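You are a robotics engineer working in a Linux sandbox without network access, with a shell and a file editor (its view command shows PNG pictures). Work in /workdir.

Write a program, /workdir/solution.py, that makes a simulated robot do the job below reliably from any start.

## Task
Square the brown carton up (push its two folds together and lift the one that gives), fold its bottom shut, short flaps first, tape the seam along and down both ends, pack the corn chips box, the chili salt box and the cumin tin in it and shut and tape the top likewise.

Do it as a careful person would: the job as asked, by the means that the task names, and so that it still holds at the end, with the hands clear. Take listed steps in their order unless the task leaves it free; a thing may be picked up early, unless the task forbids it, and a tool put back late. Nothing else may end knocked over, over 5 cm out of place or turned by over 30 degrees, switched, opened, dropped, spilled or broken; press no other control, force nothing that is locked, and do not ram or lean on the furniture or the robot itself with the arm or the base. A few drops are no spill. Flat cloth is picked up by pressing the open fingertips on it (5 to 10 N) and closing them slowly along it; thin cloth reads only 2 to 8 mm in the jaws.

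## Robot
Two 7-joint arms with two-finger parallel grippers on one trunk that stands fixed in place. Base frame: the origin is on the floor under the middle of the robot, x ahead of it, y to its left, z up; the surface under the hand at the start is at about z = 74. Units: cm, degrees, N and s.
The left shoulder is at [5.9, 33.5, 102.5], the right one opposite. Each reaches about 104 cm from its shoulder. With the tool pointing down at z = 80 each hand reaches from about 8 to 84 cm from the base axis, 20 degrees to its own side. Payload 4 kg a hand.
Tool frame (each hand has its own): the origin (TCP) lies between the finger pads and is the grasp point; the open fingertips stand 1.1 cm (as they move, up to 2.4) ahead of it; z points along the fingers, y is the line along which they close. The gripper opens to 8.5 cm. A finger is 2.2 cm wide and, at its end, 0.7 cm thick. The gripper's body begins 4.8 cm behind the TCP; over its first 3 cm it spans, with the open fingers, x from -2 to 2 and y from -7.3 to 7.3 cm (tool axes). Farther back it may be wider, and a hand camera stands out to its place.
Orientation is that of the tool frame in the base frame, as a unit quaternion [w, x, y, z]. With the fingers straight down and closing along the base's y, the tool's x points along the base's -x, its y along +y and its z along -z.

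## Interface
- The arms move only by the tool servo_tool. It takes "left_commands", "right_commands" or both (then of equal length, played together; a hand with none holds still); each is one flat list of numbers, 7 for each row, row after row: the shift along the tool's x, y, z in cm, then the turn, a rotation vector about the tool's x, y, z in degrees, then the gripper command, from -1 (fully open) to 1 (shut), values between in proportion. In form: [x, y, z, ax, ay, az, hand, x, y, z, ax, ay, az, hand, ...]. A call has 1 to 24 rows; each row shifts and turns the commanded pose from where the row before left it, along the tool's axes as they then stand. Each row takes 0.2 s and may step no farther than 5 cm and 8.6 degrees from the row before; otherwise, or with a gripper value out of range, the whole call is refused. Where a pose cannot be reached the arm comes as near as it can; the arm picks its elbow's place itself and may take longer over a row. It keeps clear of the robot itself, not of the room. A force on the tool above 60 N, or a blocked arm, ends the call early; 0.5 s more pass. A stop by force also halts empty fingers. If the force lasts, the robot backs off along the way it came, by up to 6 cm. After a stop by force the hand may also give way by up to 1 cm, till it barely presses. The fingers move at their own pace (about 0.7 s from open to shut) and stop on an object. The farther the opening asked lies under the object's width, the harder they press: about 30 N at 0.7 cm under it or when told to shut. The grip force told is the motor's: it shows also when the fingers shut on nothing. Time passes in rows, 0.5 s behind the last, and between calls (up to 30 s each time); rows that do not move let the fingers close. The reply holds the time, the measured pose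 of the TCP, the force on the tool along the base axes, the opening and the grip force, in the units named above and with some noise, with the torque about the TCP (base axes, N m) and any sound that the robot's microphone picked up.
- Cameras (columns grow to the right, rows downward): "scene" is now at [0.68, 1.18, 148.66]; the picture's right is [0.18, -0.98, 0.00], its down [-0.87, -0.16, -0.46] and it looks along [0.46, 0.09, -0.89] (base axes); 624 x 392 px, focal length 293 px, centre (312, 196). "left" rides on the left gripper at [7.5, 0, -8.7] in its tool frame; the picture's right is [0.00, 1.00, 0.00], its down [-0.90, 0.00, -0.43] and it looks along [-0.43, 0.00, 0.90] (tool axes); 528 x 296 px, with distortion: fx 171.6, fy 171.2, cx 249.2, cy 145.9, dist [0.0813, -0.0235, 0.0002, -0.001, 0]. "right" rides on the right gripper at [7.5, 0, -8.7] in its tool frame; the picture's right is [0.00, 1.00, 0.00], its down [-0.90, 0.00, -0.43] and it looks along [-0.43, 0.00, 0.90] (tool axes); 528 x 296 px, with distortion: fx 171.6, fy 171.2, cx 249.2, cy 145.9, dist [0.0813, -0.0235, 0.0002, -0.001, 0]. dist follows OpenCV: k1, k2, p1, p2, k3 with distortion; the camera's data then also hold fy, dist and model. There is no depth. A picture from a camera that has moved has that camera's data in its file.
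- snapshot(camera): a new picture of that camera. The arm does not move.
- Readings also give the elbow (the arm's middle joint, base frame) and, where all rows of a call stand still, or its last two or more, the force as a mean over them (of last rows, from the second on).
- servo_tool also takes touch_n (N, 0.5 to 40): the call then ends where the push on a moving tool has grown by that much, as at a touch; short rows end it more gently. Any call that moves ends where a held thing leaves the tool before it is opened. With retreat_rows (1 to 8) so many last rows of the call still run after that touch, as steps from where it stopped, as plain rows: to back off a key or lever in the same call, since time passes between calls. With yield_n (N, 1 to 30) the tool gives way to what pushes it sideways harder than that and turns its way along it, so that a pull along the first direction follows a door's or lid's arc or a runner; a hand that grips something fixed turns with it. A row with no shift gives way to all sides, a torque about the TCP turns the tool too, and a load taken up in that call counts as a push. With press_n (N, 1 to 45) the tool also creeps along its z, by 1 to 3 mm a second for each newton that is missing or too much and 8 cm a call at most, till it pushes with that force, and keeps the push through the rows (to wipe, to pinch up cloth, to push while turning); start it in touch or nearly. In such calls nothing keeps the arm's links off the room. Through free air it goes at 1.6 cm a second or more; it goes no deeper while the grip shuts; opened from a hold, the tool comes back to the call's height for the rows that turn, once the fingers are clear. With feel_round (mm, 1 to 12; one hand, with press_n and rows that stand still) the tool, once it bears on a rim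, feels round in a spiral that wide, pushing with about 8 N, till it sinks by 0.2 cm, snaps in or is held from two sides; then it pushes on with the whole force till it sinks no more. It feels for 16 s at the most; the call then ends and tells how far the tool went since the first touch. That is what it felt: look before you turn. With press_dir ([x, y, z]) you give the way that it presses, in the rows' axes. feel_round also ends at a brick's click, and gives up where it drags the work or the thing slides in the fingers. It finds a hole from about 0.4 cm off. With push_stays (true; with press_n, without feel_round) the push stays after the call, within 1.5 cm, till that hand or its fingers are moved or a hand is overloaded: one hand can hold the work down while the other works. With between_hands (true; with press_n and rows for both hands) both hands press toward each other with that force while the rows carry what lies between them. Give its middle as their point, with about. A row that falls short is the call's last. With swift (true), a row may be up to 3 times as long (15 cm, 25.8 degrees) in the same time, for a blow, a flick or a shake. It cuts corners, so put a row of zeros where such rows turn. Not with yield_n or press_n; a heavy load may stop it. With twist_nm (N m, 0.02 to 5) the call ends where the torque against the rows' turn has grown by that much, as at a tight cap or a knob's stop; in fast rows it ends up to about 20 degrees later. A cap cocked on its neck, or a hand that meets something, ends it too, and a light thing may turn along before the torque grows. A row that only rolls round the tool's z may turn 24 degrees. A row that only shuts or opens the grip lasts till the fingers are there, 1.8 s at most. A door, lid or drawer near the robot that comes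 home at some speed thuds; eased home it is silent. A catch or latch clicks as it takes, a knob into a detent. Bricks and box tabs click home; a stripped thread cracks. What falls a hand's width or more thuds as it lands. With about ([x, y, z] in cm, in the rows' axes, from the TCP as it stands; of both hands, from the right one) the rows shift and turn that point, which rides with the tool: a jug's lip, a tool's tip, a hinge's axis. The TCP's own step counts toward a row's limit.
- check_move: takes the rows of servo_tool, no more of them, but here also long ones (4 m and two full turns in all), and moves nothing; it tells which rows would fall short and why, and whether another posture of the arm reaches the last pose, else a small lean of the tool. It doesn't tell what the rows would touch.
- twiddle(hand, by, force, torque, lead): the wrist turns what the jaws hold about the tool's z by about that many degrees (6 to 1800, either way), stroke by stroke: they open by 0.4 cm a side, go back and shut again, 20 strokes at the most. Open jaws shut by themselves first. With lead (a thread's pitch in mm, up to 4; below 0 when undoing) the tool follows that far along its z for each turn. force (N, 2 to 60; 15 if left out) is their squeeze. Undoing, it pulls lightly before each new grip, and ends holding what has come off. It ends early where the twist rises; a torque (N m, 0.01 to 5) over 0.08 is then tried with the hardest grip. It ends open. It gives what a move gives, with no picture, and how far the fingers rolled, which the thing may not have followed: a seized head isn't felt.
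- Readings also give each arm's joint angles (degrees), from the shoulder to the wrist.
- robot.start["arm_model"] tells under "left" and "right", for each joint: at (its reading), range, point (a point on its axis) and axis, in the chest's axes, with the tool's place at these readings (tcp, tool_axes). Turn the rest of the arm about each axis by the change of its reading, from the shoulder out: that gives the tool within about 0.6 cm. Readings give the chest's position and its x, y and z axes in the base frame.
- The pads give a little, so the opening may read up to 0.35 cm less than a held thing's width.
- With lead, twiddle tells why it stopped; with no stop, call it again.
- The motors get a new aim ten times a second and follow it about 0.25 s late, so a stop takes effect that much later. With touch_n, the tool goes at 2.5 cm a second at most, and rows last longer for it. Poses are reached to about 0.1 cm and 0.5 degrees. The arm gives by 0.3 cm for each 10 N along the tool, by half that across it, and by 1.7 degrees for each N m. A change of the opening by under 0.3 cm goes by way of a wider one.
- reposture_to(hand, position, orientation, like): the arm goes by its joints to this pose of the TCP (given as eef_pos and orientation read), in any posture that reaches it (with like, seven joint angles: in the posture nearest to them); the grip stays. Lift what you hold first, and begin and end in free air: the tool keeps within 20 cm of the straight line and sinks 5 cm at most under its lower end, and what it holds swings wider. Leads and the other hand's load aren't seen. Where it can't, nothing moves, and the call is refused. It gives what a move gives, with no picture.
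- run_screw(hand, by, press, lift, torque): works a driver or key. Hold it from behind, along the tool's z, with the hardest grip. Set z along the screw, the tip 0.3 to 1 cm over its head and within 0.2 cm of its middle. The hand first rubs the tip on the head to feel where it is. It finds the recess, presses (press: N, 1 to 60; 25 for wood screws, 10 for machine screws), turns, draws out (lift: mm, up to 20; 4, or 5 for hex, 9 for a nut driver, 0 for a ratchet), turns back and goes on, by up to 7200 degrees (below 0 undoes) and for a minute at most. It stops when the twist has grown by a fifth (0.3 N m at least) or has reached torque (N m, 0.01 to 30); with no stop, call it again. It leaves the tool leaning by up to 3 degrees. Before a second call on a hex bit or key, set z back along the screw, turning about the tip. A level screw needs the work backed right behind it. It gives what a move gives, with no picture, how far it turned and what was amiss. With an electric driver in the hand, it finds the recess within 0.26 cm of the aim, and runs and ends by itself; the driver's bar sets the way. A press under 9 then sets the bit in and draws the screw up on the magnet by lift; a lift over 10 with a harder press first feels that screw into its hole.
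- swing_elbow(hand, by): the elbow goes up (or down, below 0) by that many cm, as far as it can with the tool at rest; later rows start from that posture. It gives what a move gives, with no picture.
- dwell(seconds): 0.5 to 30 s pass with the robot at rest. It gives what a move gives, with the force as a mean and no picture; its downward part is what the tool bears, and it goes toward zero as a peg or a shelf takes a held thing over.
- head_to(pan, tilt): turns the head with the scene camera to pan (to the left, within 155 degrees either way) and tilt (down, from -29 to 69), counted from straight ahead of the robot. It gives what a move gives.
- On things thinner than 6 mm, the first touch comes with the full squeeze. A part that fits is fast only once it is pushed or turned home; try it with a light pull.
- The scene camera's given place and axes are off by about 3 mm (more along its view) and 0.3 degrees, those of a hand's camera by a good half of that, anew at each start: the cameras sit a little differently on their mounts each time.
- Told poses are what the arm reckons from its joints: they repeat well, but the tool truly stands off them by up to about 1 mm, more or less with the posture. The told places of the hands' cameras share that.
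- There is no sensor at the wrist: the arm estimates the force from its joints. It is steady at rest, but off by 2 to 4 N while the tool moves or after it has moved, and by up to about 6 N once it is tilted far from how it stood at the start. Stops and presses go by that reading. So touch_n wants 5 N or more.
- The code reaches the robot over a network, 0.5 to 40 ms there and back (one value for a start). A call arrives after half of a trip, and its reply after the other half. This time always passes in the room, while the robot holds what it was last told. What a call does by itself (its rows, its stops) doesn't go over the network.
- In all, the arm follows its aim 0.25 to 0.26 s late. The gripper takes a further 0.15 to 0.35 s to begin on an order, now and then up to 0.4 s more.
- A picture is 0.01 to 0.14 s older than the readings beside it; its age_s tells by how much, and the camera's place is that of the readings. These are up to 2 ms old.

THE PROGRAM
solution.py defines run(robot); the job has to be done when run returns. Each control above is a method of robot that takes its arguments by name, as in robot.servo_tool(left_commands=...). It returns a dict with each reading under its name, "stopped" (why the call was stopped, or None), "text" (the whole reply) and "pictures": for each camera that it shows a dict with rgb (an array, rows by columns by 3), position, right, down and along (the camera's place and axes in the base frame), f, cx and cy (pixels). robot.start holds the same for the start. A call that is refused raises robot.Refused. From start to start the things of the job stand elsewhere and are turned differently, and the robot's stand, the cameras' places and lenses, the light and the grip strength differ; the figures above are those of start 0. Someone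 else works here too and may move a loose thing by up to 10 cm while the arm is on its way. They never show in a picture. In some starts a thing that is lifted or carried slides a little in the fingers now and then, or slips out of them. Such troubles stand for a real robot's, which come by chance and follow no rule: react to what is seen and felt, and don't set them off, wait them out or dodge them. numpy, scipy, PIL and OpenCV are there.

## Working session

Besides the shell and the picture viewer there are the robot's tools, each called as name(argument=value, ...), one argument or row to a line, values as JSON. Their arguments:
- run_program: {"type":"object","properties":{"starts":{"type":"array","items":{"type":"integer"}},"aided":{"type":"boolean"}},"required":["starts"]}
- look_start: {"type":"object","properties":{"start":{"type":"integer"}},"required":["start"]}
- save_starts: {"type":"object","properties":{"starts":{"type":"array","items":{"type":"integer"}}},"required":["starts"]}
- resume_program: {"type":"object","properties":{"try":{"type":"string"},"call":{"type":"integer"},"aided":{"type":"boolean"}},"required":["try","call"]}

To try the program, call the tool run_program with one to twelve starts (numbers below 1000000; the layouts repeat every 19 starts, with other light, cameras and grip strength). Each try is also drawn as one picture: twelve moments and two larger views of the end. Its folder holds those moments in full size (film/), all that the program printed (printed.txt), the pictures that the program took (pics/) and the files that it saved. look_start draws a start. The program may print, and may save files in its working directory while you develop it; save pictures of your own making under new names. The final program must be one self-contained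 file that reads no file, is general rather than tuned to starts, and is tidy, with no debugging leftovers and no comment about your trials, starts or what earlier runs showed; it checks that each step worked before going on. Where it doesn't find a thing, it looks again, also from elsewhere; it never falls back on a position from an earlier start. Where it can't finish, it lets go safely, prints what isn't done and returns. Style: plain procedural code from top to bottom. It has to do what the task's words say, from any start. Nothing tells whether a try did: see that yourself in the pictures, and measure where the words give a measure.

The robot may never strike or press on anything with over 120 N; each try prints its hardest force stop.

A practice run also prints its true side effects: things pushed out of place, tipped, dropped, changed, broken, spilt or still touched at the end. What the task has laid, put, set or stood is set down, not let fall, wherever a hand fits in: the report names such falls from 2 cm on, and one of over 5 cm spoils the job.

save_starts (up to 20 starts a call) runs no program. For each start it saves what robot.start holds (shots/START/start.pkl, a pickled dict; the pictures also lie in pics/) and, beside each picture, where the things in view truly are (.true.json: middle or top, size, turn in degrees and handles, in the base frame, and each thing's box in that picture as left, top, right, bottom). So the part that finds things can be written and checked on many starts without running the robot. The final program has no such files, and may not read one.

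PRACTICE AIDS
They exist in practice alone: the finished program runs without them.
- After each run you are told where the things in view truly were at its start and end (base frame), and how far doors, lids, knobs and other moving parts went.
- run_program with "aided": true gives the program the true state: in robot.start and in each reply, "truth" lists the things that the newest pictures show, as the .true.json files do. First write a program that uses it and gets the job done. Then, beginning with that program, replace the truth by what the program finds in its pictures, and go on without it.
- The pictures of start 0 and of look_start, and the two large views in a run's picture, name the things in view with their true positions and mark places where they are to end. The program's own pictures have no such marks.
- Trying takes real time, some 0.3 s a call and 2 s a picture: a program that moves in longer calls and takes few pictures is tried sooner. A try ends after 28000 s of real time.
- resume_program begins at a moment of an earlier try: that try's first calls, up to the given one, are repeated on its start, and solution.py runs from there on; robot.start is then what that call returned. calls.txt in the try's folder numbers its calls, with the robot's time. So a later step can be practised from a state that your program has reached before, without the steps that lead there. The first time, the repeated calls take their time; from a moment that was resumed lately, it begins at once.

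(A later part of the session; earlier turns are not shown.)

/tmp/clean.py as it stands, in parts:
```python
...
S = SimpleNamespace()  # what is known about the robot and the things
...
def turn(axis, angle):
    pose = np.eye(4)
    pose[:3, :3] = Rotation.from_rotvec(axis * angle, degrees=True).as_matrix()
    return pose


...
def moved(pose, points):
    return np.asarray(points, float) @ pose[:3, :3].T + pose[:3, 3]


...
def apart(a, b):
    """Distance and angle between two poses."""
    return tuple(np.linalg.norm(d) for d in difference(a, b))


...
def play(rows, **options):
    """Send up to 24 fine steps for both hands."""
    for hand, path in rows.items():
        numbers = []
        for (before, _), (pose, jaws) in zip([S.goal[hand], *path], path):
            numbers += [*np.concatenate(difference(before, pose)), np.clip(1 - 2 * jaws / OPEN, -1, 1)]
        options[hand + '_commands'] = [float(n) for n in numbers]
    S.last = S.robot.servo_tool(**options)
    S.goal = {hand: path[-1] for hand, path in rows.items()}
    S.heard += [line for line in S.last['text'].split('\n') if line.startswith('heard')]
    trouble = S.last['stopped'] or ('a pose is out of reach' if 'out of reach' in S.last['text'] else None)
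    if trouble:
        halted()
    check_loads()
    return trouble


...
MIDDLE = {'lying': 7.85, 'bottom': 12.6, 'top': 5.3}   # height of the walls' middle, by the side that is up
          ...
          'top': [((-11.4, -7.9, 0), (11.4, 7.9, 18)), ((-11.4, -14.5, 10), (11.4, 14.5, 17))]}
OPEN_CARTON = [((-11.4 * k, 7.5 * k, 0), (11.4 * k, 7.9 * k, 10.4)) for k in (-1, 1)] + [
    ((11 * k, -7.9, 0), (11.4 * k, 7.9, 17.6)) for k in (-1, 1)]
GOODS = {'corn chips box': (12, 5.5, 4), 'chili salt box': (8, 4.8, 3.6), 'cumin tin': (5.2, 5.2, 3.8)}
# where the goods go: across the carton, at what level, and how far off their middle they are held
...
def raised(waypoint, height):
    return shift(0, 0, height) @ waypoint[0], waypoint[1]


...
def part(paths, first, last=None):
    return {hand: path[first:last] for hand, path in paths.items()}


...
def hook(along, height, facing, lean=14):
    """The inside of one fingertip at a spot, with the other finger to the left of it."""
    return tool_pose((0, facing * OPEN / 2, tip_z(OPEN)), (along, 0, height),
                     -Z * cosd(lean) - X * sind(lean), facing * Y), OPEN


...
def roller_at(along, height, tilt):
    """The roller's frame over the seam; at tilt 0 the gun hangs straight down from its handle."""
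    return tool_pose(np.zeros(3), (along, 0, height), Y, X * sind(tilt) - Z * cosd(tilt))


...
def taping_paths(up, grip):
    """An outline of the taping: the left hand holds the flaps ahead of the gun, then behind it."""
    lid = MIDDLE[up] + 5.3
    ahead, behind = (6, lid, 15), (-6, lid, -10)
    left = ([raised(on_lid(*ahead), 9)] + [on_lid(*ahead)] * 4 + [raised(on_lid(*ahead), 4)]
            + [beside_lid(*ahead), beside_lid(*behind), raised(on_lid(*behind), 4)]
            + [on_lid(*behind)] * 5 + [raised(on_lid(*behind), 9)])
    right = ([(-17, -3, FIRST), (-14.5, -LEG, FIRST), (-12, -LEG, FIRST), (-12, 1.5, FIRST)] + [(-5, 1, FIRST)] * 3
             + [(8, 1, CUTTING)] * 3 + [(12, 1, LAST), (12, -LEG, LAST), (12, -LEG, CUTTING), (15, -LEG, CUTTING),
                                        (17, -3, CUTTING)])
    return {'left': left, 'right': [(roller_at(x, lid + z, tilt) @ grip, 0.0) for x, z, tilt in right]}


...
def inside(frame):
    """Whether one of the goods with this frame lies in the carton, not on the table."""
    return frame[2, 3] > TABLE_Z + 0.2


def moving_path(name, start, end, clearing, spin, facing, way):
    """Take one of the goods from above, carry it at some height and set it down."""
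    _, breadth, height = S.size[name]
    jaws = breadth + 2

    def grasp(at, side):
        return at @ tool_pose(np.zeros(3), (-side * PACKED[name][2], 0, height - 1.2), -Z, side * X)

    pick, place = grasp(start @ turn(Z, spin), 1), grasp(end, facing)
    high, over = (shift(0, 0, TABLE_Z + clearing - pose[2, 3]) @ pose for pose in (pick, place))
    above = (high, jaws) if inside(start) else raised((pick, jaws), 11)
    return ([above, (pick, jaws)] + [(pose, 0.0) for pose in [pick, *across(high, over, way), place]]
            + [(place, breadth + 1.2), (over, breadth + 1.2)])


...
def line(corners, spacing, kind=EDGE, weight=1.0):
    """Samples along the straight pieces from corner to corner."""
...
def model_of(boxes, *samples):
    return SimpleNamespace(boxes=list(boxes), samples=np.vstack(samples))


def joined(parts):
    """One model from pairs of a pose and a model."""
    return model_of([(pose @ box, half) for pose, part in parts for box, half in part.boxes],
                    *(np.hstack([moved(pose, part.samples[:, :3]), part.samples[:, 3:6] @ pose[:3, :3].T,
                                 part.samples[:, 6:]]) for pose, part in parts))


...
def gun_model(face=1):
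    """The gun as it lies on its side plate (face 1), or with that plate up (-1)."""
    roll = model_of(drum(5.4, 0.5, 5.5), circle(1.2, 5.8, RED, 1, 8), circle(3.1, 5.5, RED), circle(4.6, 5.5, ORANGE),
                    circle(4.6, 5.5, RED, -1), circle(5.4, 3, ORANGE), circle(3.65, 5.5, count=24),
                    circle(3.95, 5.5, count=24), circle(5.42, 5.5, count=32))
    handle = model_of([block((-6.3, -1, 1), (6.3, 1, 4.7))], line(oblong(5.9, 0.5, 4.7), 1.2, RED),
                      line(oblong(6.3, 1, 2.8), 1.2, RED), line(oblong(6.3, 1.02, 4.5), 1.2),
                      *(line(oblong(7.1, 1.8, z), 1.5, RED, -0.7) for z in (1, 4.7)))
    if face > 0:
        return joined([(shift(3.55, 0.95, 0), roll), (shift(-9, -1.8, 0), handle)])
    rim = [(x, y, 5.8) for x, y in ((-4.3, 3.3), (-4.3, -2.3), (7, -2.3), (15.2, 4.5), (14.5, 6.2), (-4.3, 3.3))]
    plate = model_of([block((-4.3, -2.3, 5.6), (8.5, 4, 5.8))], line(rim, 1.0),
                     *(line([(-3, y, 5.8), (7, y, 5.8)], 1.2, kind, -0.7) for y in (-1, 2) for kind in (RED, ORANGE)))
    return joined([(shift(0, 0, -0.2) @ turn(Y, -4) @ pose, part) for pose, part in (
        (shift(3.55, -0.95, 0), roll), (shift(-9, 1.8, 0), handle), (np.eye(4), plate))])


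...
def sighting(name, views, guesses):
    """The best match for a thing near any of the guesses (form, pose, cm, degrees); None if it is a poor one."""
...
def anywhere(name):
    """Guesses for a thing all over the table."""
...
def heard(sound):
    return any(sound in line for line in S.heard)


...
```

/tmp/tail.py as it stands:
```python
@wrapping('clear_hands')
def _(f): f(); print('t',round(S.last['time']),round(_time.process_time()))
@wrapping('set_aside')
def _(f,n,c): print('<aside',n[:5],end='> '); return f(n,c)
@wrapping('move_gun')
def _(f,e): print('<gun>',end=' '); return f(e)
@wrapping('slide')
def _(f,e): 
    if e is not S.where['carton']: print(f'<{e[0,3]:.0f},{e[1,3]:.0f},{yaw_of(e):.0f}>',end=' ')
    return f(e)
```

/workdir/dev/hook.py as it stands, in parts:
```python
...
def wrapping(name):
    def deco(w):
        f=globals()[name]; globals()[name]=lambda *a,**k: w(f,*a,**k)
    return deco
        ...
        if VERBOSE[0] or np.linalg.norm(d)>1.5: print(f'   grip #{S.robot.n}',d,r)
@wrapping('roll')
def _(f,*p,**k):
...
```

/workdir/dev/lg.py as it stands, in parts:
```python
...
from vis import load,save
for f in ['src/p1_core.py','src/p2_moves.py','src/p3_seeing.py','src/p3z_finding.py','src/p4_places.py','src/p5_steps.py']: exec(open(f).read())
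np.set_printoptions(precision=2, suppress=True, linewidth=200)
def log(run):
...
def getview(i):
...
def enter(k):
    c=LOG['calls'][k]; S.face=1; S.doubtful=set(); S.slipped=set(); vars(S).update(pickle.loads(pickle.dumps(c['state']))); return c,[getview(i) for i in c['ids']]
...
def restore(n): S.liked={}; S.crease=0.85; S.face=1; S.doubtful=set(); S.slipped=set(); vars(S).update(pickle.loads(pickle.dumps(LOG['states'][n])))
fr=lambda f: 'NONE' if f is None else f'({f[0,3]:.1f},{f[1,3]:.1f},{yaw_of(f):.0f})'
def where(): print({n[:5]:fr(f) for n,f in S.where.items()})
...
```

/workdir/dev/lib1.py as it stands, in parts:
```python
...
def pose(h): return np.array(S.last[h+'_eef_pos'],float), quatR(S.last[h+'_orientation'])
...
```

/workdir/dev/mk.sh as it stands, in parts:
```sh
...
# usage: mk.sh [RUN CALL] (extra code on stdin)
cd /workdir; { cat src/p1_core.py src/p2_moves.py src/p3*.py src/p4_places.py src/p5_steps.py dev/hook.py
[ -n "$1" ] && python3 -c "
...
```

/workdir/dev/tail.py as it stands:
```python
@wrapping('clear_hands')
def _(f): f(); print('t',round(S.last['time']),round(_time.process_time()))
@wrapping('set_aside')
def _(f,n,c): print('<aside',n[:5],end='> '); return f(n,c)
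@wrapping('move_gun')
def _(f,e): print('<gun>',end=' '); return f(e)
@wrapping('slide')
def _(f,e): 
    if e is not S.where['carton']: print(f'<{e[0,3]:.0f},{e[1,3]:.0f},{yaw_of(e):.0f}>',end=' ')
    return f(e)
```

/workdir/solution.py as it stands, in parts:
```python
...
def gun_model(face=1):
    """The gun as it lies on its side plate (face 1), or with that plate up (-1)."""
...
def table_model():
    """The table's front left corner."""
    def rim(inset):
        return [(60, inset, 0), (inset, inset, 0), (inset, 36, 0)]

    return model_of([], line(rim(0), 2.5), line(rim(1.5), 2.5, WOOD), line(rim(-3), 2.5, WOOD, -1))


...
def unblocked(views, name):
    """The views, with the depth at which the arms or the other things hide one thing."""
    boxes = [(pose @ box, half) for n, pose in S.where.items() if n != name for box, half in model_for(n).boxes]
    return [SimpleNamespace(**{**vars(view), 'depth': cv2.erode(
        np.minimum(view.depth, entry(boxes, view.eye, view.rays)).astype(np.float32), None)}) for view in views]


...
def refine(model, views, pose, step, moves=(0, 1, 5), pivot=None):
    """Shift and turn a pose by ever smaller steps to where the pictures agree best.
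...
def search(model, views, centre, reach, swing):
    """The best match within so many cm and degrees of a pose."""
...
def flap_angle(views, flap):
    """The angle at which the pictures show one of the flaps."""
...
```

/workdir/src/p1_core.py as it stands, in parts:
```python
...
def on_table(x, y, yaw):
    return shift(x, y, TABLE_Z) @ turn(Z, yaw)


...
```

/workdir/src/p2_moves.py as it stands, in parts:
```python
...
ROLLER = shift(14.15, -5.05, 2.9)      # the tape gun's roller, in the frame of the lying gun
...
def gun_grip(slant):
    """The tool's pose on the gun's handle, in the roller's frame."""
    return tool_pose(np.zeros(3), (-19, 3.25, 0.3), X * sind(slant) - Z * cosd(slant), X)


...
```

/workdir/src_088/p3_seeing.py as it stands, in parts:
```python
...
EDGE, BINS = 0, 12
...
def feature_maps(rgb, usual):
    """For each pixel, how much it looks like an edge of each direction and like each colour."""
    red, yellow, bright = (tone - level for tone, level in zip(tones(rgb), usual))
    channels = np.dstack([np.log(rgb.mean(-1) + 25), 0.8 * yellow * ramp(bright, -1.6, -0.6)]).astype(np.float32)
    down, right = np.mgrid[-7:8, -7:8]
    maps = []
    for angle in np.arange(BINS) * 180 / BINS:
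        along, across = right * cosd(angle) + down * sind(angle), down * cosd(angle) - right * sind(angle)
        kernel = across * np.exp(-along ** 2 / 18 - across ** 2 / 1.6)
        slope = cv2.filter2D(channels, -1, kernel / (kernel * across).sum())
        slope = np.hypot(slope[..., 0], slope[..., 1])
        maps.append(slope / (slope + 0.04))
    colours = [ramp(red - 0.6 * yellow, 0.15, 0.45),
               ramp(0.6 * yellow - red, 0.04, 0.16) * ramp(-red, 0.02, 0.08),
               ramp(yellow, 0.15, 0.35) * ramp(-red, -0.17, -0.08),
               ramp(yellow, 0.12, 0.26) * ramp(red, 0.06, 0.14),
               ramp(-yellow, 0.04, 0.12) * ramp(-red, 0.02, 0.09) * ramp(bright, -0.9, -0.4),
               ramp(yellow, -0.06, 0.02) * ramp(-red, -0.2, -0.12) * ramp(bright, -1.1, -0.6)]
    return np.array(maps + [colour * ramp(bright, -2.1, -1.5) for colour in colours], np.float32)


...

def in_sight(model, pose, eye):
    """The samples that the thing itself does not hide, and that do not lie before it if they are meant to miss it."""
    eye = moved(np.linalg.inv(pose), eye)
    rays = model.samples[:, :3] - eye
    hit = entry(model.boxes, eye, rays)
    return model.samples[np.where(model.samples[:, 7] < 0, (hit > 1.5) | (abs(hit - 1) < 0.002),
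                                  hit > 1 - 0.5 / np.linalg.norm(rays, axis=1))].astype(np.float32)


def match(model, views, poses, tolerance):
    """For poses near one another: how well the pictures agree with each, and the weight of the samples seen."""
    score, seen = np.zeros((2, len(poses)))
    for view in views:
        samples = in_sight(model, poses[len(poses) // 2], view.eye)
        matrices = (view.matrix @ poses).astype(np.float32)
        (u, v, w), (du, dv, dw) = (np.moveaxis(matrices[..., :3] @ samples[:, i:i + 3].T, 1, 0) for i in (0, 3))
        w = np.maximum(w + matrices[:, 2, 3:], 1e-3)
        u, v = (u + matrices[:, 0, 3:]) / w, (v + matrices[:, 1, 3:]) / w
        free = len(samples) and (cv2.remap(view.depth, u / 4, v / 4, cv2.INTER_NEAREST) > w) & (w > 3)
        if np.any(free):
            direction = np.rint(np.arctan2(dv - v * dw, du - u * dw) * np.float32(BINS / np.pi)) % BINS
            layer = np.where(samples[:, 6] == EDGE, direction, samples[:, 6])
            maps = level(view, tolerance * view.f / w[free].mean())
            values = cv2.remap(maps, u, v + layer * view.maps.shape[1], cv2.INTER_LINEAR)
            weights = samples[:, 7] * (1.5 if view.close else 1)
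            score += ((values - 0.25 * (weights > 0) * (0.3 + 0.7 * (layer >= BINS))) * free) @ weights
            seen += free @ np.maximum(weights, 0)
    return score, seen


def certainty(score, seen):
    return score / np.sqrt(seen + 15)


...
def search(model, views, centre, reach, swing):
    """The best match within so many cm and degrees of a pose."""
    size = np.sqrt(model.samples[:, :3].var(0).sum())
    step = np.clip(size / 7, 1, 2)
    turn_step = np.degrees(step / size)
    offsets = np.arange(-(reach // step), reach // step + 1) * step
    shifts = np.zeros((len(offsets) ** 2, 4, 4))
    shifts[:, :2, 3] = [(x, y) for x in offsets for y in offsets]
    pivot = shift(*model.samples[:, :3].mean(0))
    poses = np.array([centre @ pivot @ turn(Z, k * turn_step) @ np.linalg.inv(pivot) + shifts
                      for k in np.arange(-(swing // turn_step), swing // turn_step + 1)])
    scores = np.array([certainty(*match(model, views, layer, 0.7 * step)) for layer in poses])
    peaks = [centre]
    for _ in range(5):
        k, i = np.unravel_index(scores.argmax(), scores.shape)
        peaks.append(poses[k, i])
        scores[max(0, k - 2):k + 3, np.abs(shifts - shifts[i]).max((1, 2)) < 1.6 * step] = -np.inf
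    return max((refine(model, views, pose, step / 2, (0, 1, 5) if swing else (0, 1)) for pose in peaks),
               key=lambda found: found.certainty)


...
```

```bash
cd /workdir && python3 - <<'E'
import re,glob
def sub(path, pairs):
    s=open(path).read()
    for a,b in pairs:
        assert a in s,(path,a)
        s=s.replace(a,b)
    open(path,'w').write(s)
for p in glob.glob('src/*.py'):
    s=open(p).read()
    s=re.sub(r'(?<![\w.])across\(','swing_over(',s)
    s=re.sub(r'(?<![\w.])level\(view','coarse_maps(view',s)
    s=re.sub(r'(?<![\w.])roll\(','roll_to(',s)
    s=re.sub(r'(?<![\w.])slide\(','carry_to(',s)
    open(p,'w').write(s)
sub('src/p1_core.py',[("[line for line in S.last['text'].split('\\n') if line.startswith('heard')]","[text for text in S.last['text'].split('\\n') if text.startswith('heard')]")])
sub('src/p5_steps.py',[("any(sound in line for line in S.heard)","any(sound in text for text in S.heard)")])
sub('src/p3_seeing.py',[("""    return model_of([(pose @ box, half) for pose, part in parts for box, half in part.boxes],
                    *(np.hstack([moved(pose, part.samples[:, :3]), part.samples[:, 3:6] @ pose[:3, :3].T,
                                 part.samples[:, 6:]]) for pose, part in parts))""","""    return model_of([(pose @ box, half) for pose, model in parts for box, half in model.boxes],
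                    *(np.hstack([moved(pose, model.samples[:, :3]), model.samples[:, 3:6] @ pose[:3, :3].T,
                                 model.samples[:, 6:]]) for pose, model in parts))"""),
("@ pose, part) for pose, part in (","@ pose, model) for pose, model in (")])
sub('src/p2_moves.py',[("    lid = MIDDLE[up] + 5.3\n    ahead, behind = (6, lid, 15), (-6, lid, -10)","    top = MIDDLE[up] + 5.3\n    ahead, behind = (6, top, 15), (-6, top, -10)"),("roller_at(x, lid + z, tilt)","roller_at(x, top + z, tilt)"),
("""OPEN_CARTON = [((-11.4 * k, 7.5 * k, 0), (11.4 * k, 7.9 * k, 10.4)) for k in (-1, 1)] + [
    ((11 * k, -7.9, 0), (11.4 * k, 7.9, 17.6)) for k in (-1, 1)]
""","""OPEN_CARTON = [((-11.4, -7.9, 0), (11.4, -7.5, 10.4)), ((-11.4, 7.5, 0), (11.4, 7.9, 10.4)),
               ((-11.4, -7.9, 0), (-11, 7.9, 17.6)), ((11, -7.9, 0), (11.4, 7.9, 17.6))]
"""),
("""    above = (high, jaws) if inside(start) else raised((pick, jaws), 11)
    return ([above, (pick, jaws)] + [(pose, 0.0) for pose in [pick, *swing_over(high, over, way), place]]
            + [(place, breadth + 1.2), (over, breadth + 1.2)])""","""    above = (high, jaws) if inside(start) else raised((pick, jaws), 11)
    return ([above, (pick, jaws)] + [(pose, 0.0) for pose in [pick, *swing_over(high, over, way), place]]
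            + [(place, breadth + 1.2), (over, breadth + 1.2)])""")])
for p in ('dev/hook.py','dev/tail.py'):
    s=open(p).read().replace("@wrapping('roll')","@wrapping('roll_to')").replace("@wrapping('slide')","@wrapping('carry_to')"); open(p,'w').write(s)
E
awk 'length>120{print FILENAME": "FNR": "length": "$0}' src/*.py; cat src/p1_core.py src/p2_moves.py src/p3*.py src/p4_places.py src/p5_steps.py > /tmp/clean.py
python3 - <<'E'
import ast,builtins,symtable
s=open('/tmp/clean.py').read(); top=symtable.symtable(s,'c','exec'); known={x.get_name() for x in top.get_symbols() if x.is_assigned() or x.is_imported() or x.is_namespace()}|set(dir(builtins))
def walk(t):
    for x in t.get_symbols():
        if x.is_global() and x.is_referenced() and x.get_name() not in known: print('undefined',t.get_name(),x.get_name())
        if t is not top and x.is_local() and x.get_name() in known-set(dir(builtins)): print('shadow',t.get_name(),x.get_name())
    for c in t.get_children(): walk(c)
walk(top)
E
cat /tmp/clean.py dev/hook.py dev/tail.py > /tmp/devb.py
(OMP_NUM_THREADS=1 SOL=/tmp/devb.py timeout 400 python3 dev/mock.py 0 10 > /tmp/m1.txt 2>&1 &) ; OMP_NUM_THREADS=1 SOL=/tmp/devb.py timeout 400 python3 dev/mock.py 14 16 > /tmp/m2.txt 2>&1; sleep 15; cat /tmp/m1.txt /tmp/m2.txt | cut -c1-420
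```

```text
shadow subdivide k
shadow travel k
shadow dragging_paths k
shadow carry_paths k
shadow swing_over k
shadow refine k
shadow search k
shadow genexpr k
layout 0: ftt#0 stcu#9 ttbu#32 ftsbf#55 <40,-15,-130> ftlbf#97 ttb#125 [stuck -11.2 nudge 0.0] tttu#193 <42,-18,-96> stf#264 <38,-15,-130> ptccb#307 ptcsb#336 ptct#356 ftstf#375 <40,-15,-130> ftltf#411 ttt#440 [stuck -11.2 nudge 0.0] pttgb#511 cth#519 t 1126 20
The carton is packed and taped shut.
20s sim 1126
layout 10: ftt#0 stcu#7 ttbu#44 <60,-21,-96> ftsbf#79 <aside chili> <48,-9,-145> ftlbf#145 ttb#172 [stuck -11.2 nudge 0.0] tttu#241 <57,-18,-84> stf#314 layout 14: ftt#0 stcu#7 ttbu#28 <42,-18,-96> ftsbf#69 <40,-15,-130> ftlbf#109 ttb#136 [stuck -11.2 nudge 0.0] tttu#206 <42,-18,-96> stf#277 <38,-18,-130> ptccb#320 ptcsb#348 ptct#370 ftstf#393 <40,-15,-130> ftltf#428 ttt#455 [stuck -11.2 nudge 0.0] pttgb#526 cth#535 
The carton is packed and taped shut.
21s sim 1158
layout 16: ftt#0 stcu#6 ttbu#50 <42,-18,-96> ftsbf#88 <42,-15,-130> ftlbf#127 ttb#154 [stuck -11.2 nudge 0.0] tttu#222 <42,-21,-102> stf#291 <38,-18,-120> ptccb#335 ptcsb#357 ptct#378 ftstf#396 <40,-15,-130> ftltf#438 ttt#469 [stuck -11.2 nudge 0.0] pttgb#541 cth#550 t 1193 45
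The carton is packed and taped shut.
24s sim 1193
```

```bash
cd /workdir && OMP_NUM_THREADS=1 SOL=/tmp/devb.py timeout 300 python3 dev/mock.py 1 4 18 2>&1 | grep -v "^layout" ; cat /tmp/m1.txt | tail -3 | cut -c1-500; cp /tmp/clean.py solution.py; cp /tmp/clean.py sol_090.py.txt; rm -rf src_090; cp -r src src_090; python3 -m py_compile solution.py; grep -n "truth\|pickle\|open(" solution.py; wc -l solution.py
```

```text
The carton is packed and taped shut.
22s sim 1171
The carton is packed and taped shut.
24s sim 1200
The carton is packed and taped shut.
26s sim 1172
The carton is packed and taped shut.
20s sim 1126
layout 10: ftt#0 stcu#7 ttbu#44 <60,-21,-96> ftsbf#79 <aside chili> <48,-9,-145> ftlbf#145 ttb#172 [stuck -11.2 nudge 0.0] tttu#241 <57,-18,-84> stf#314 
2130 solution.py
```

```bash
cd /workdir && sed "s/'roll_to'/'roll'/; s/'carry_to'/'slide'/" dev/hook.py dev/tail.py | cat sol_080.py.txt - > /tmp/devold.py; time (OMP_NUM_THREADS=1 SOL=/tmp/devold.py timeout 400 python3 dev/mock.py 10 2>&1 | cut -c1-600); cat /tmp/m1.txt | tail -3 | cut -c1-600
```

```text
layout 10: ftt#0 stcu#7 ttbu#44 <60,-21,-96> ftsbf#79 <aside chili> <48,-9,-145> ftlbf#145 ttb#172 [stuck -11.2 nudge 0.0] tttu#241 <57,-18,-84> stf#314 <aside cumin> <aside corn > <aside chili> <47,-9,-140> ptccb#409 ptcsb#428 ptct#448 ftstf#466 <44,-6,-125> ftltf#499 ttt#528 [stuck -11.2 nudge 0.0] pttgb#592 cth#600 t 1333 163
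The carton is packed and taped shut.
164s sim 1333
layout 10: ftt#0 stcu#7 ttbu#44 <60,-21,-96> ftsbf#79 <aside chili> <48,-9,-145> ftlbf#145 ttb#172 [stuck -11.2 nudge 0.0] tttu#241 <57,-18,-84> stf#314 <aside cumin> <aside corn > <aside chili> <47,-9,-140> ptccb#409 ptcsb#428 ptct#448 ftstf#466 <44,-6,-125> ftltf#499 ttt#528 [stuck -11.2 nudge 0.0] pttgb#592 cth#600 t 1333 160
The carton is packed and taped shut.
142s sim 1333
real	2m44.689s
user	2m41.723s
sys	0m1.000s
```

run_program(
  starts=[120,124,127,128,130,131,132,133,134,137],
  aided=false,
)

```text
start 120: the simulator could not run this start; take another

start 124: the program ran to its end; ended at 1893 s after 870 calls; force stops 0; side effects: none; picture: runs/090_start124/film.png
truly, at the start (base frame, cm): brown carton middle [62.6, -6.6, 74.2], turned -56.0 degrees; corn chips box middle [52.7, 18.5, 76.0], turned -163.0 degrees; brown carton inside top [58.9, -9.1, 81.8], turned -56.0 degrees; chili salt box middle [40.1, -6.2, 75.8], turned 177.0 degrees; cumin tin middle [41.5, 5.2, 75.9], turned -131.0 degrees; brown carton back bottom flap middle [63.5, -24.0, 75.1], turned to 0.0 degrees (shut 90.0, open 0.0); brown carton front bottom flap middle [55.2, -11.6, 74.2], turned to 0.0 degrees (shut 90.0, open 0.0); brown carton left bottom flap middle [53.5, -8.4, 74.8], turned to 0.0 degrees (shut 90.0, open 0.0); brown carton back wall middle [70.9, -19.1, 75.1], turned to 178.0 degrees (shut 90.0, open 0.0); brown carton left wall middle [60.6, -3.7, 74.8], turned to 2.0 degrees (shut 90.0, open 0.0); brown carton left top flap middle [67.7, 1.0, 74.8], turned to 0.0 degrees (shut 90.0, open 0.0); carton leaflet middle [79.2, 23.8, 87.3], turned -35.0 degrees
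truly, at the end (base frame, cm): brown carton middle [52.2, -13.9, 79.2], turned -128.0 degrees; brown carton right top flap middle [41.7, -14.9, 83.7], turned to 92.7 degrees (shut 90.0, open 0.0); brown carton right wall middle [39.3, -17.9, 79.2], turned to 90.6 degrees (shut 90.0, open 0.0)
truly, parts that move: brown carton back bottom flap turns from 90 (shut) to 0 (open) degrees: 0 at the start, 0 to 90.4 on the way, 90 at the end; brown carton front bottom flap turns from 90 (shut) to 0 (open) degrees: 0 at the start, 0 to 90.5 on the way, 90 at the end; brown carton left bottom flap turns from 90 (shut) to 0 (open) degrees: 0 at the start, 0 to 149.9 on the way, 89.7 at the end; brown carton back wall turns from 90 (shut) to 0 (open) degrees: 178 at the start, 46.4 to 178 on the way, 89.4 at the end; brown carton left wall turns from 90 (shut) to 0 (open) degrees: 2 at the start, 2 to 133.6 on the way, 90.6 at the end; brown carton left top flap turns from 90 (shut) to 0 (open) degrees: 0 at the start, 0 to 151.7 on the way, 92.3 at the end; brown carton front top flap turns from 90 (shut) to 0 (open) degrees: 0 at the start, -98.3 to 90.5 on the way, 90.4 at the end; brown carton back top flap turns from 90 (shut) to 0 (open) degrees: 0 at the start, -96.6 to 90.5 on the way, 90.4 at the end
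The carton is packed and taped shut.

start 127: the simulator could not run this start; take another

start 128: the simulator could not run this start; take another

start 130: the simulator could not run this start; take another

start 131: the simulator could not run this start; take another

start 132: the program ran to its end; ended at 1705 s after 793 calls; force stops 0; side effects: none; picture: runs/090_start132/film.png
truly, at the start (base frame, cm): brown carton middle [55.3, -21.6, 74.2], turned -62.0 degrees; corn chips box middle [37.1, 2.2, 76.0], turned -87.0 degrees; brown carton inside top [51.3, -23.7, 81.8], turned -62.0 degrees; chili salt box middle [52.8, 0.3, 75.8], turned 67.0 degrees; cumin tin middle [62.6, 1.4, 75.9], turned 160.0 degrees; brown carton front bottom flap middle [47.4, -25.8, 74.2], turned to 0.0 degrees (shut 90.0, open 0.0); brown carton left bottom flap middle [46.1, -22.5, 74.8], turned to 0.0 degrees (shut 90.0, open 0.0); brown carton back bottom flap middle [54.3, -39.0, 75.1], turned to 0.0 degrees (shut 90.0, open 0.0); brown carton left wall middle [53.7, -18.5, 74.8], turned to 2.0 degrees (shut 90.0, open 0.0); brown carton back wall middle [62.2, -34.9, 75.1], turned to 178.0 degrees (shut 90.0, open 0.0); brown carton left top flap middle [61.2, -14.6, 74.8], turned to 0.0 degrees (shut 90.0, open 0.0); red tape gun middle [57.0, -56.4, 76.9], turned 12.0 degrees; brown carton front top flap middle [63.2, -17.5, 74.2], turned to 0.0 degrees (shut 90.0, open 0.0); brown carton back top flap middle [70.1, -30.8, 75.1], turned to 0.0 degrees (shut 90.0, open 0.0)
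truly, at the end (base frame, cm): brown carton middle [46.2, -20.1, 79.2], turned -126.0 degrees; brown carton right top flap middle [35.9, -21.4, 83.8], turned to 92.2 degrees (shut 90.0, open 0.0); brown carton right wall middle [33.5, -24.4, 79.2], turned to 91.7 degrees (shut 90.0, open 0.0); red tape gun middle [57.1, -56.3, 76.9], turned 11.0 degrees; brown carton front top flap middle [43.2, -17.9, 84.3], turned to 90.3 degrees (shut 90.0, open 0.0); brown carton back top flap middle [37.2, -12.9, 84.3], turned to 90.4 degrees (shut 90.0, open 0.0)
truly, parts that move: brown carton front bottom flap turns from 90 (shut) to 0 (open) degrees: 0 at the start, 0 to 90.4 on the way, 90 at the end; brown carton left bottom flap turns from 90 (shut) to 0 (open) degrees: 0 at the start, 0 to 154 on the way, 90.2 at the end; brown carton back bottom flap turns from 90 (shut) to 0 (open) degrees: 0 at the start, 0 to 90.4 on the way, 90 at the end; brown carton left wall turns from 90 (shut) to 0 (open) degrees: 2 at the start, 2 to 133.2 on the way, 91.7 at the end; brown carton back wall turns from 90 (shut) to 0 (open) degrees: 178 at the start, 46.8 to 178 on the way, 88.3 at the end; brown carton left top flap turns from 90 (shut) to 0 (open) degrees: 0 at the start, 0 to 151.7 on the way, 92 at the end; brown carton front top flap turns from 90 (shut) to 0 (open) degrees: 0 at the start, -97.7 to 90.4 on the way, 90.3 at the end; brown carton back top flap turns from 90 (shut) to 0 (open) degrees: 0 at the start, -98.1 to 90.4 on the way, 90.4 at the end
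The carton is packed and taped shut.

start 133: the simulator could not run this start; take another

start 134: the program did not end by itself; ended at 12 s after 10 calls; force stops 0; side effects: none; picture: runs/090_start134/film.png
truly, at the start (base frame, cm): brown carton middle [44.2, -17.1, 74.2], turned -86.0 degrees; corn chips box middle [45.7, 9.2, 76.0], turned 28.0 degrees; brown carton inside top [39.8, -17.4, 81.8], turned -86.0 degrees; chili salt box middle [61.3, 1.7, 75.8], turned -126.0 degrees; cumin tin middle [48.7, -0.8, 75.9], turned 165.0 degrees; brown carton back wall middle [45.2, -32.0, 75.1], turned to 178.0 degrees (shut 90.0, open 0.0); brown carton back bottom flap middle [36.3, -32.6, 75.1], turned to 0.0 degrees (shut 90.0, open 0.0); brown carton back top flap middle [54.1, -31.5, 75.1], turned to 0.0 degrees (shut 90.0, open 0.0); brown carton front bottom flap middle [35.4, -17.6, 74.2], turned to 0.0 degrees (shut 90.0, open 0.0); brown carton left wall middle [44.0, -13.6, 74.8], turned to 2.0 degrees (shut 90.0, open 0.0); brown carton front top flap middle [53.1, -16.5, 74.2], turned to 0.0 degrees (shut 90.0, open 0.0); brown carton left top flap middle [52.5, -13.0, 74.8], turned to 0.0 degrees (shut 90.0, open 0.0); brown carton left bottom flap middle [35.5, -14.1, 74.8], turned to 0.0 degrees (shut 90.0, open 0.0); red tape gun middle [54.8, -52.2, 76.9], turned 25.0 degrees
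truly, at the end (base frame, cm): corn chips box middle [45.7, 9.2, 76.0], turned 28.0 degrees; brown carton inside top [39.8, -17.4, 81.8], turned -86.0 degrees; chili salt box middle [61.3, 1.7, 75.8], turned -126.0 degrees; cumin tin middle [48.7, -0.8, 75.9], turned 165.0 degrees; red tape gun middle [54.8, -52.2, 76.9], turned 25.0 degrees; brown carton back bottom flap middle [36.3, -32.6, 75.1], turned to 0.0 degrees (shut 90.0, open 0.0); brown carton back wall middle [45.2, -32.0, 75.1], turned to 178.0 degrees (shut 90.0, open 0.0); brown carton back top flap middle [54.1, -31.5, 75.1], turned to 0.0 degrees (shut 90.0, open 0.0)
truly, parts that move: brown carton back wall turns from 90 (shut) to 0 (open) degrees: 178 at the start, 178 to 178 on the way, 178 at the end; brown carton back bottom flap turns from 90 (shut) to 0 (open) degrees: 0 at the start, 0 to 0 on the way, 0 at the end; brown carton back top flap turns from 90 (shut) to 0 (open) degrees: 0 at the start, 0 to 0 on the way, 0 at the end; brown carton front bottom flap turns from 90 (shut) to 0 (open) degrees: 0 at the start, 0 to 0 on the way, 0 at the end; brown carton left wall turns from 90 (shut) to 0 (open) degrees: 2 at the start, 2 to 2 on the way, 2 at the end; brown carton front top flap turns from 90 (shut) to 0 (open) degrees: 0 at the start, 0 to 0 on the way, 0 at the end; brown carton left top flap turns from 90 (shut) to 0 (open) degrees: 0 at the start, 0 to 0 on the way, 0 at the end; brown carton left bottom flap turns from 90 (shut) to 0 (open) degrees: 0 at the start, 0 to 0 on the way, 0 at the end

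start 137: the simulator could not run this start; take another
```

```bash
cd /workdir; ls -la runs | grep 090; for d in runs/090_*; do echo "== $d"; ls $d | tr '\n' ' '; echo; tail -5 $d/printed.txt; tail -3 $d/calls.txt; done; free -m; cat /sys/fs/cgroup/memory.max /sys/fs/cgroup/memory.peak /sys/fs/cgroup/memory.events 2>/dev/null; df -h /workdir /tmp | cat; ps aux --sort=-rss | head -8 | cut -c1-200; du -sh runs
```

```text
drwxr-xr-x   4 agent agent 4096 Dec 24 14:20 090_start120
drwxr-xr-x   4 agent agent 4096 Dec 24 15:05 090_start124
drwxr-xr-x   4 agent agent 4096 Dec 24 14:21 090_start127
drwxr-xr-x   4 agent agent 4096 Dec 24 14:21 090_start128
drwxr-xr-x   4 agent agent 4096 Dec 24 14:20 090_start130
drwxr-xr-x   4 agent agent 4096 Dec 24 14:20 090_start131
drwxr-xr-x   4 agent agent 4096 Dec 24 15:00 090_start132
drwxr-xr-x   4 agent agent 4096 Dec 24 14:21 090_start133
drwxr-xr-x   4 agent agent 4096 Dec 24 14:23 090_start134
drwxr-xr-x   4 agent agent 4096 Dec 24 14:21 090_start137
== runs/090_start120
pics printed.txt solution.py 
== runs/090_start124
calls.txt film film.png pics printed.txt solution.py 
The carton is packed and taped shut.
868 1889.2 s reposture_to
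869 1891.4 s reposture_to
870 1893.4 s reposture_to
== runs/090_start127
pics printed.txt solution.py 
== runs/090_start128
pics printed.txt solution.py 
== runs/090_start130
pics printed.txt solution.py 
== runs/090_start131
pics printed.txt solution.py 
== runs/090_start132
calls.txt film film.png pics printed.txt solution.py 
The carton is packed and taped shut.
791 1700.5 s reposture_to
792 1702.8 s reposture_to
793 1704.9 s reposture_to
== runs/090_start133
pics printed.txt solution.py 
== runs/090_start134
calls.txt film film.png pics printed.txt solution.py 
8 10.3 s snapshot
9 12.0 s head_to
10 12.0 s snapshot
== runs/090_start137
pics printed.txt solution.py 
               total        used        free      shared  buff/cache   available
Mem:            3984         371        3608          13         237        3613
Swap:              0           0           0
Filesystem      Size  Used Avail Use% Mounted on
/dev/vda        252G  4.5G   77G   6% /
/dev/vda        252G  4.5G   77G   6% /
USER       PID %CPU %MEM    VSZ   RSS TTY      STAT START   TIME COMMAND
root         1  0.3  0.3  67408 14480 ?        S<Ll Dec23   4:22 /process_api --firecracker-init --addr 0.0.0.0:2024 --max-ws-buffer-size 32768 --block-local-connections --log-vsock-port 5002 --contro
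agent    17428  0.0  0.1   7112  4236 ?        R    15:06   0:00 ps aux --sort=-rss
agent      445  0.0  0.0   6224  3456 ?        Ss   Dec23   0:01 bash /dev/fd/3
agent    17378  0.0  0.0   6224  3448 ?        S    15:06   0:00 bash /dev/fd/3
agent    17430  0.0  0.0   7696  3336 ?        S    15:06   0:00 cut -c1-200
agent    17379 10.0  0.0   5964  3216 ?        S    15:06   0:00 bash /dev/fd/3
3.0G	runstail: cannot open 'runs/090_start120/calls.txt' for reading: No such file or directory
tail: cannot open 'runs/090_start127/calls.txt' for reading: No such file or directory
tail: cannot open 'runs/090_start128/calls.txt' for reading: No such file or directory
tail: cannot open 'runs/090_start130/calls.txt' for reading: No such file or directory
tail: cannot open 'runs/090_start131/calls.txt' for reading: No such file or directory
tail: cannot open 'runs/090_start133/calls.txt' for reading: No such file or directory
tail: cannot open 'runs/090_start137/calls.txt' for reading: No such file or directory
```

```bash
cd /workdir && python3 - <<'E'
def sub(path, pairs):
    s=open(path).read()
    for a,b in pairs:
        assert s.count(a)==1,(path,a,s.count(a))
        s=s.replace(a,b)
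    open(path,'w').write(s)
s=open('src/p3_seeing.py').read()
old=s[s.index("def coarse_maps"):s.index("def in_sight")]
oldm=s[s.index("def match("):s.index("def certainty")]
sub('src/p3_seeing.py',[
("for colour in colours], np.float32)","for colour in colours], np.float16)"),
(old,'''def coarse_maps(view, pixels):
    """The maps for matching within so many pixels; clutter scores nothing on average.

    They are stacked, and kept as bytes that count fiftieths from -2 on.
    """
    radius = min((0, 1, 2, 3, 5, 8, 12), key=lambda r: abs(r - pixels))
    if radius not in view.levels:
        size, wide = (2 * radius + 1,) * 2, (4 * radius + 13,) * 2
        edges = (cv2.dilate(np.float32(layer), np.ones(size, np.uint8)) for layer in view.maps[:BINS])
        layers = chain((3 * (layer - cv2.blur(layer, wide)) for layer in edges),
                       (cv2.blur(np.float32(layer), size) for layer in view.maps[BINS:]))
        view.levels[radius] = np.vstack([np.uint8(np.rint(50 * np.clip(layer + 2, 0, 5))) for layer in layers])
    return view.levels[radius]


'''),
(oldm,'''def match(model, views, poses, tolerance):
    """For poses near one another: how well the pictures agree with each, and the weight of the samples seen."""
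    score, seen = np.zeros((2, len(poses)))
    for view in views:
        matrices = (view.matrix @ poses).astype(np.float32)
        for samples in np.array_split(in_sight(model, poses[len(poses) // 2], view.eye), 1 + len(poses) // 1000):
            (u, v, w), (du, dv, dw) = (np.moveaxis(matrices[..., :3] @ samples[:, i:i + 3].T, 1, 0) for i in (0, 3))
            w = np.maximum(w + matrices[:, 2, 3:], 1e-3)
            u, v = (u + matrices[:, 0, 3:]) / w, (v + matrices[:, 1, 3:]) / w
            free = len(samples) and (cv2.remap(view.depth, u / 4, v / 4, cv2.INTER_NEAREST) > w) & (w > 3)
            if np.any(free):
                direction = np.rint(np.arctan2(dv - v * dw, du - u * dw) * np.float32(BINS / np.pi)) % BINS
                layer = np.where(samples[:, 6] == EDGE, direction, samples[:, 6])
                maps = coarse_maps(view, tolerance * view.f / w[free].mean())
                values = cv2.remap(maps, u, v + layer * view.maps.shape[1], cv2.INTER_LINEAR) / 50 - 2
                weights = samples[:, 7] * (1.5 if view.close else 1)
                score += ((values - 0.25 * (weights > 0) * (0.3 + 0.7 * (samples[:, 6] != EDGE))) * free) @ weights
                seen += free @ np.maximum(weights, 0)
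    return score, seen


'''),
("""    poses = np.array([centre @ pivot @ turn(Z, k * turn_step) @ np.linalg.inv(pivot) + shifts
                      for k in np.arange(-(swing // turn_step), swing // turn_step + 1)])
    scores = np.array([certainty(*match(model, views, layer, 0.7 * step)) for layer in poses])
""","""    turned = [centre @ pivot @ turn(Z, k * turn_step) @ np.linalg.inv(pivot)
              for k in np.arange(-(swing // turn_step), swing // turn_step + 1)]
    scores = np.array([certainty(*match(model, views, pose + shifts, 0.7 * step)) for pose in turned])
"""),
("peaks.append(poses[k, i])","peaks.append(turned[k] + shifts[i])")])
E
awk 'length>120{print FILENAME": "FNR": "length}' src/*.py
cat > /tmp/cmp.py <<'E'
exec(open('dev/lg.py').read())
for run in sys.argv[1:]:
    log(run); D=[]; t=time.time()
    for k,c in enumerate(LOG['calls']):
        if k>48: break
        c,V=enter(k); r=sighting(c['name'],V,anywhere(c['name']) if k==1 else c['guesses']); o=c['r']
        if bool(r)!=bool(o): print(run,k,c['name'],'DIFFERS',r and r.quality,o and o.quality); continue
        if r:
            d,a=apart(r.pose,o.pose); D.append((d,a,abs(r.quality-o.quality)))
            if d>.25 or a>1.5: print(run,k,c['name'],round(d,2),round(a,1),fr(c['true']),fr(o.pose),fr(r.pose))
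    print(run,len(D),'mean',np.mean(D,0),'max',np.max(D,0),round(time.time()-t),'s',flush=True)
E
OMP_NUM_THREADS=1 python3 /tmp/cmp.py 088_start7 088_start8 > /tmp/o1.txt 2>&1 &
OMP_NUM_THREADS=1 python3 /tmp/mem.py | cut -c1-40; OMP_NUM_THREADS=1 python3 /tmp/cmp.py 088_start12; wait; cat /tmp/o1.txt
```

```text
imports (82, 82)
log (88, 89)
leaflet (211, 211) 3 [[0, 1, 2, 3, 5, 8,
tape gun (214, 228) 20 [[0, 1, 2, 3, 5, 
carton (212, 228) 2 [[0, 1, 2, 3, 5, 8, 
corn chips box (217, 233) 7 [[0, 1, 2, 3
chili salt box (211, 233) 4 [[0, 1, 2, 3
cumin tin (211, 233) 0 [[0, 1, 2, 3, 5, 
088_start12 49 mean [0.02 0.02 0.  ] max [0.19 0.51 0.01] 108 s
088_start7 21 leaflet 0.46 0.2 NONE (75.0,-2.9,-101) (74.5,-2.7,-101)
088_start7 49 mean [0.03 0.02 0.  ] max [0.46 0.26 0.06] 137 s
088_start8 3 corn chips box 0.01 179.5 (37.6,10.8,-92) (37.7,10.2,-91) (37.7,10.2,90)
088_start8 48 mean [0.01 3.75 0.  ] max [  0.22 179.54   0.01] 95 s
```

```bash
cd /workdir && cat src/p1_core.py src/p2_moves.py src/p3*.py src/p4_places.py src/p5_steps.py > solution.py && cp solution.py sol_091.py.txt && rm -rf src_091 && cp -r src src_091 && python3 -m py_compile solution.py && cat > /tmp/a.py <<'E'
exec(open('dev/lg.py').read())
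log('088_start7')
k=[k for k,c in enumerate(LOG['calls']) if c['name']=='carton'][0]; c,V=enter(k)
f=search(table_model(),unblocked([v for v in V if not v.close],None),on_table(28,15,-80),30,60); restore(sorted(n for n in LOG['states'] if n>0)[0]); print(fr(f.pose),f.quality,fr(S.table))
for k,c in enumerate(LOG['calls']):
    if c['name']=='carton' and c['state']['flaps'][('bottom',1,0)]==52:
        c,V=enter(k); S.where['carton']=c['r'].pose; print([flap_angle(unblocked(V,'carton'),('bottom',1,s)) for s in (0,180)]); break
import itertools
for i,v in enumerate(LOG['views']):
    if v['cam']=='right' and len(v['load']['right'])==0 and v['goal']['right'][1]==0:
        n=max(n for n in LOG['states'] if 0<n<v['n']); restore(n); V=getview(i); S.grip=gun_grip(44); gun=v['goal']['right'][0]@np.linalg.inv(ROLLER@S.grip)
        print('grip q',max(refine(gun_model(),[V],gun,st,(0,2,4,5),(-4.85,-1.8,3.2)).quality for st in (.8,1.6,3.2)))
E
python3 /tmp/a.py; head -3 runs/088_start7/printed.txt | cut -c1-200
```

```text
(26.1,27.1,-91) 0.6088957055214724 (26.1,27.0,-91)
[56, 56]
grip q 0.7193055555555555
grip q 0.7021232876712327
grip q 0.6618275862068965
grip q 0.7229166666666667
grip q 0.6706122448979592
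ftt#0 stcu#10 ttbu#69 <42,-18,-96> ftsbf#119 <40,-15,-130> [92] [100] ftlbf#171 [56] [56] ttb#206    FAIL #222 check_loads < reposture < travel < take_up < approach < tape
tape the bottom: the tape gun has slipped from the right hand
   true [] 
```

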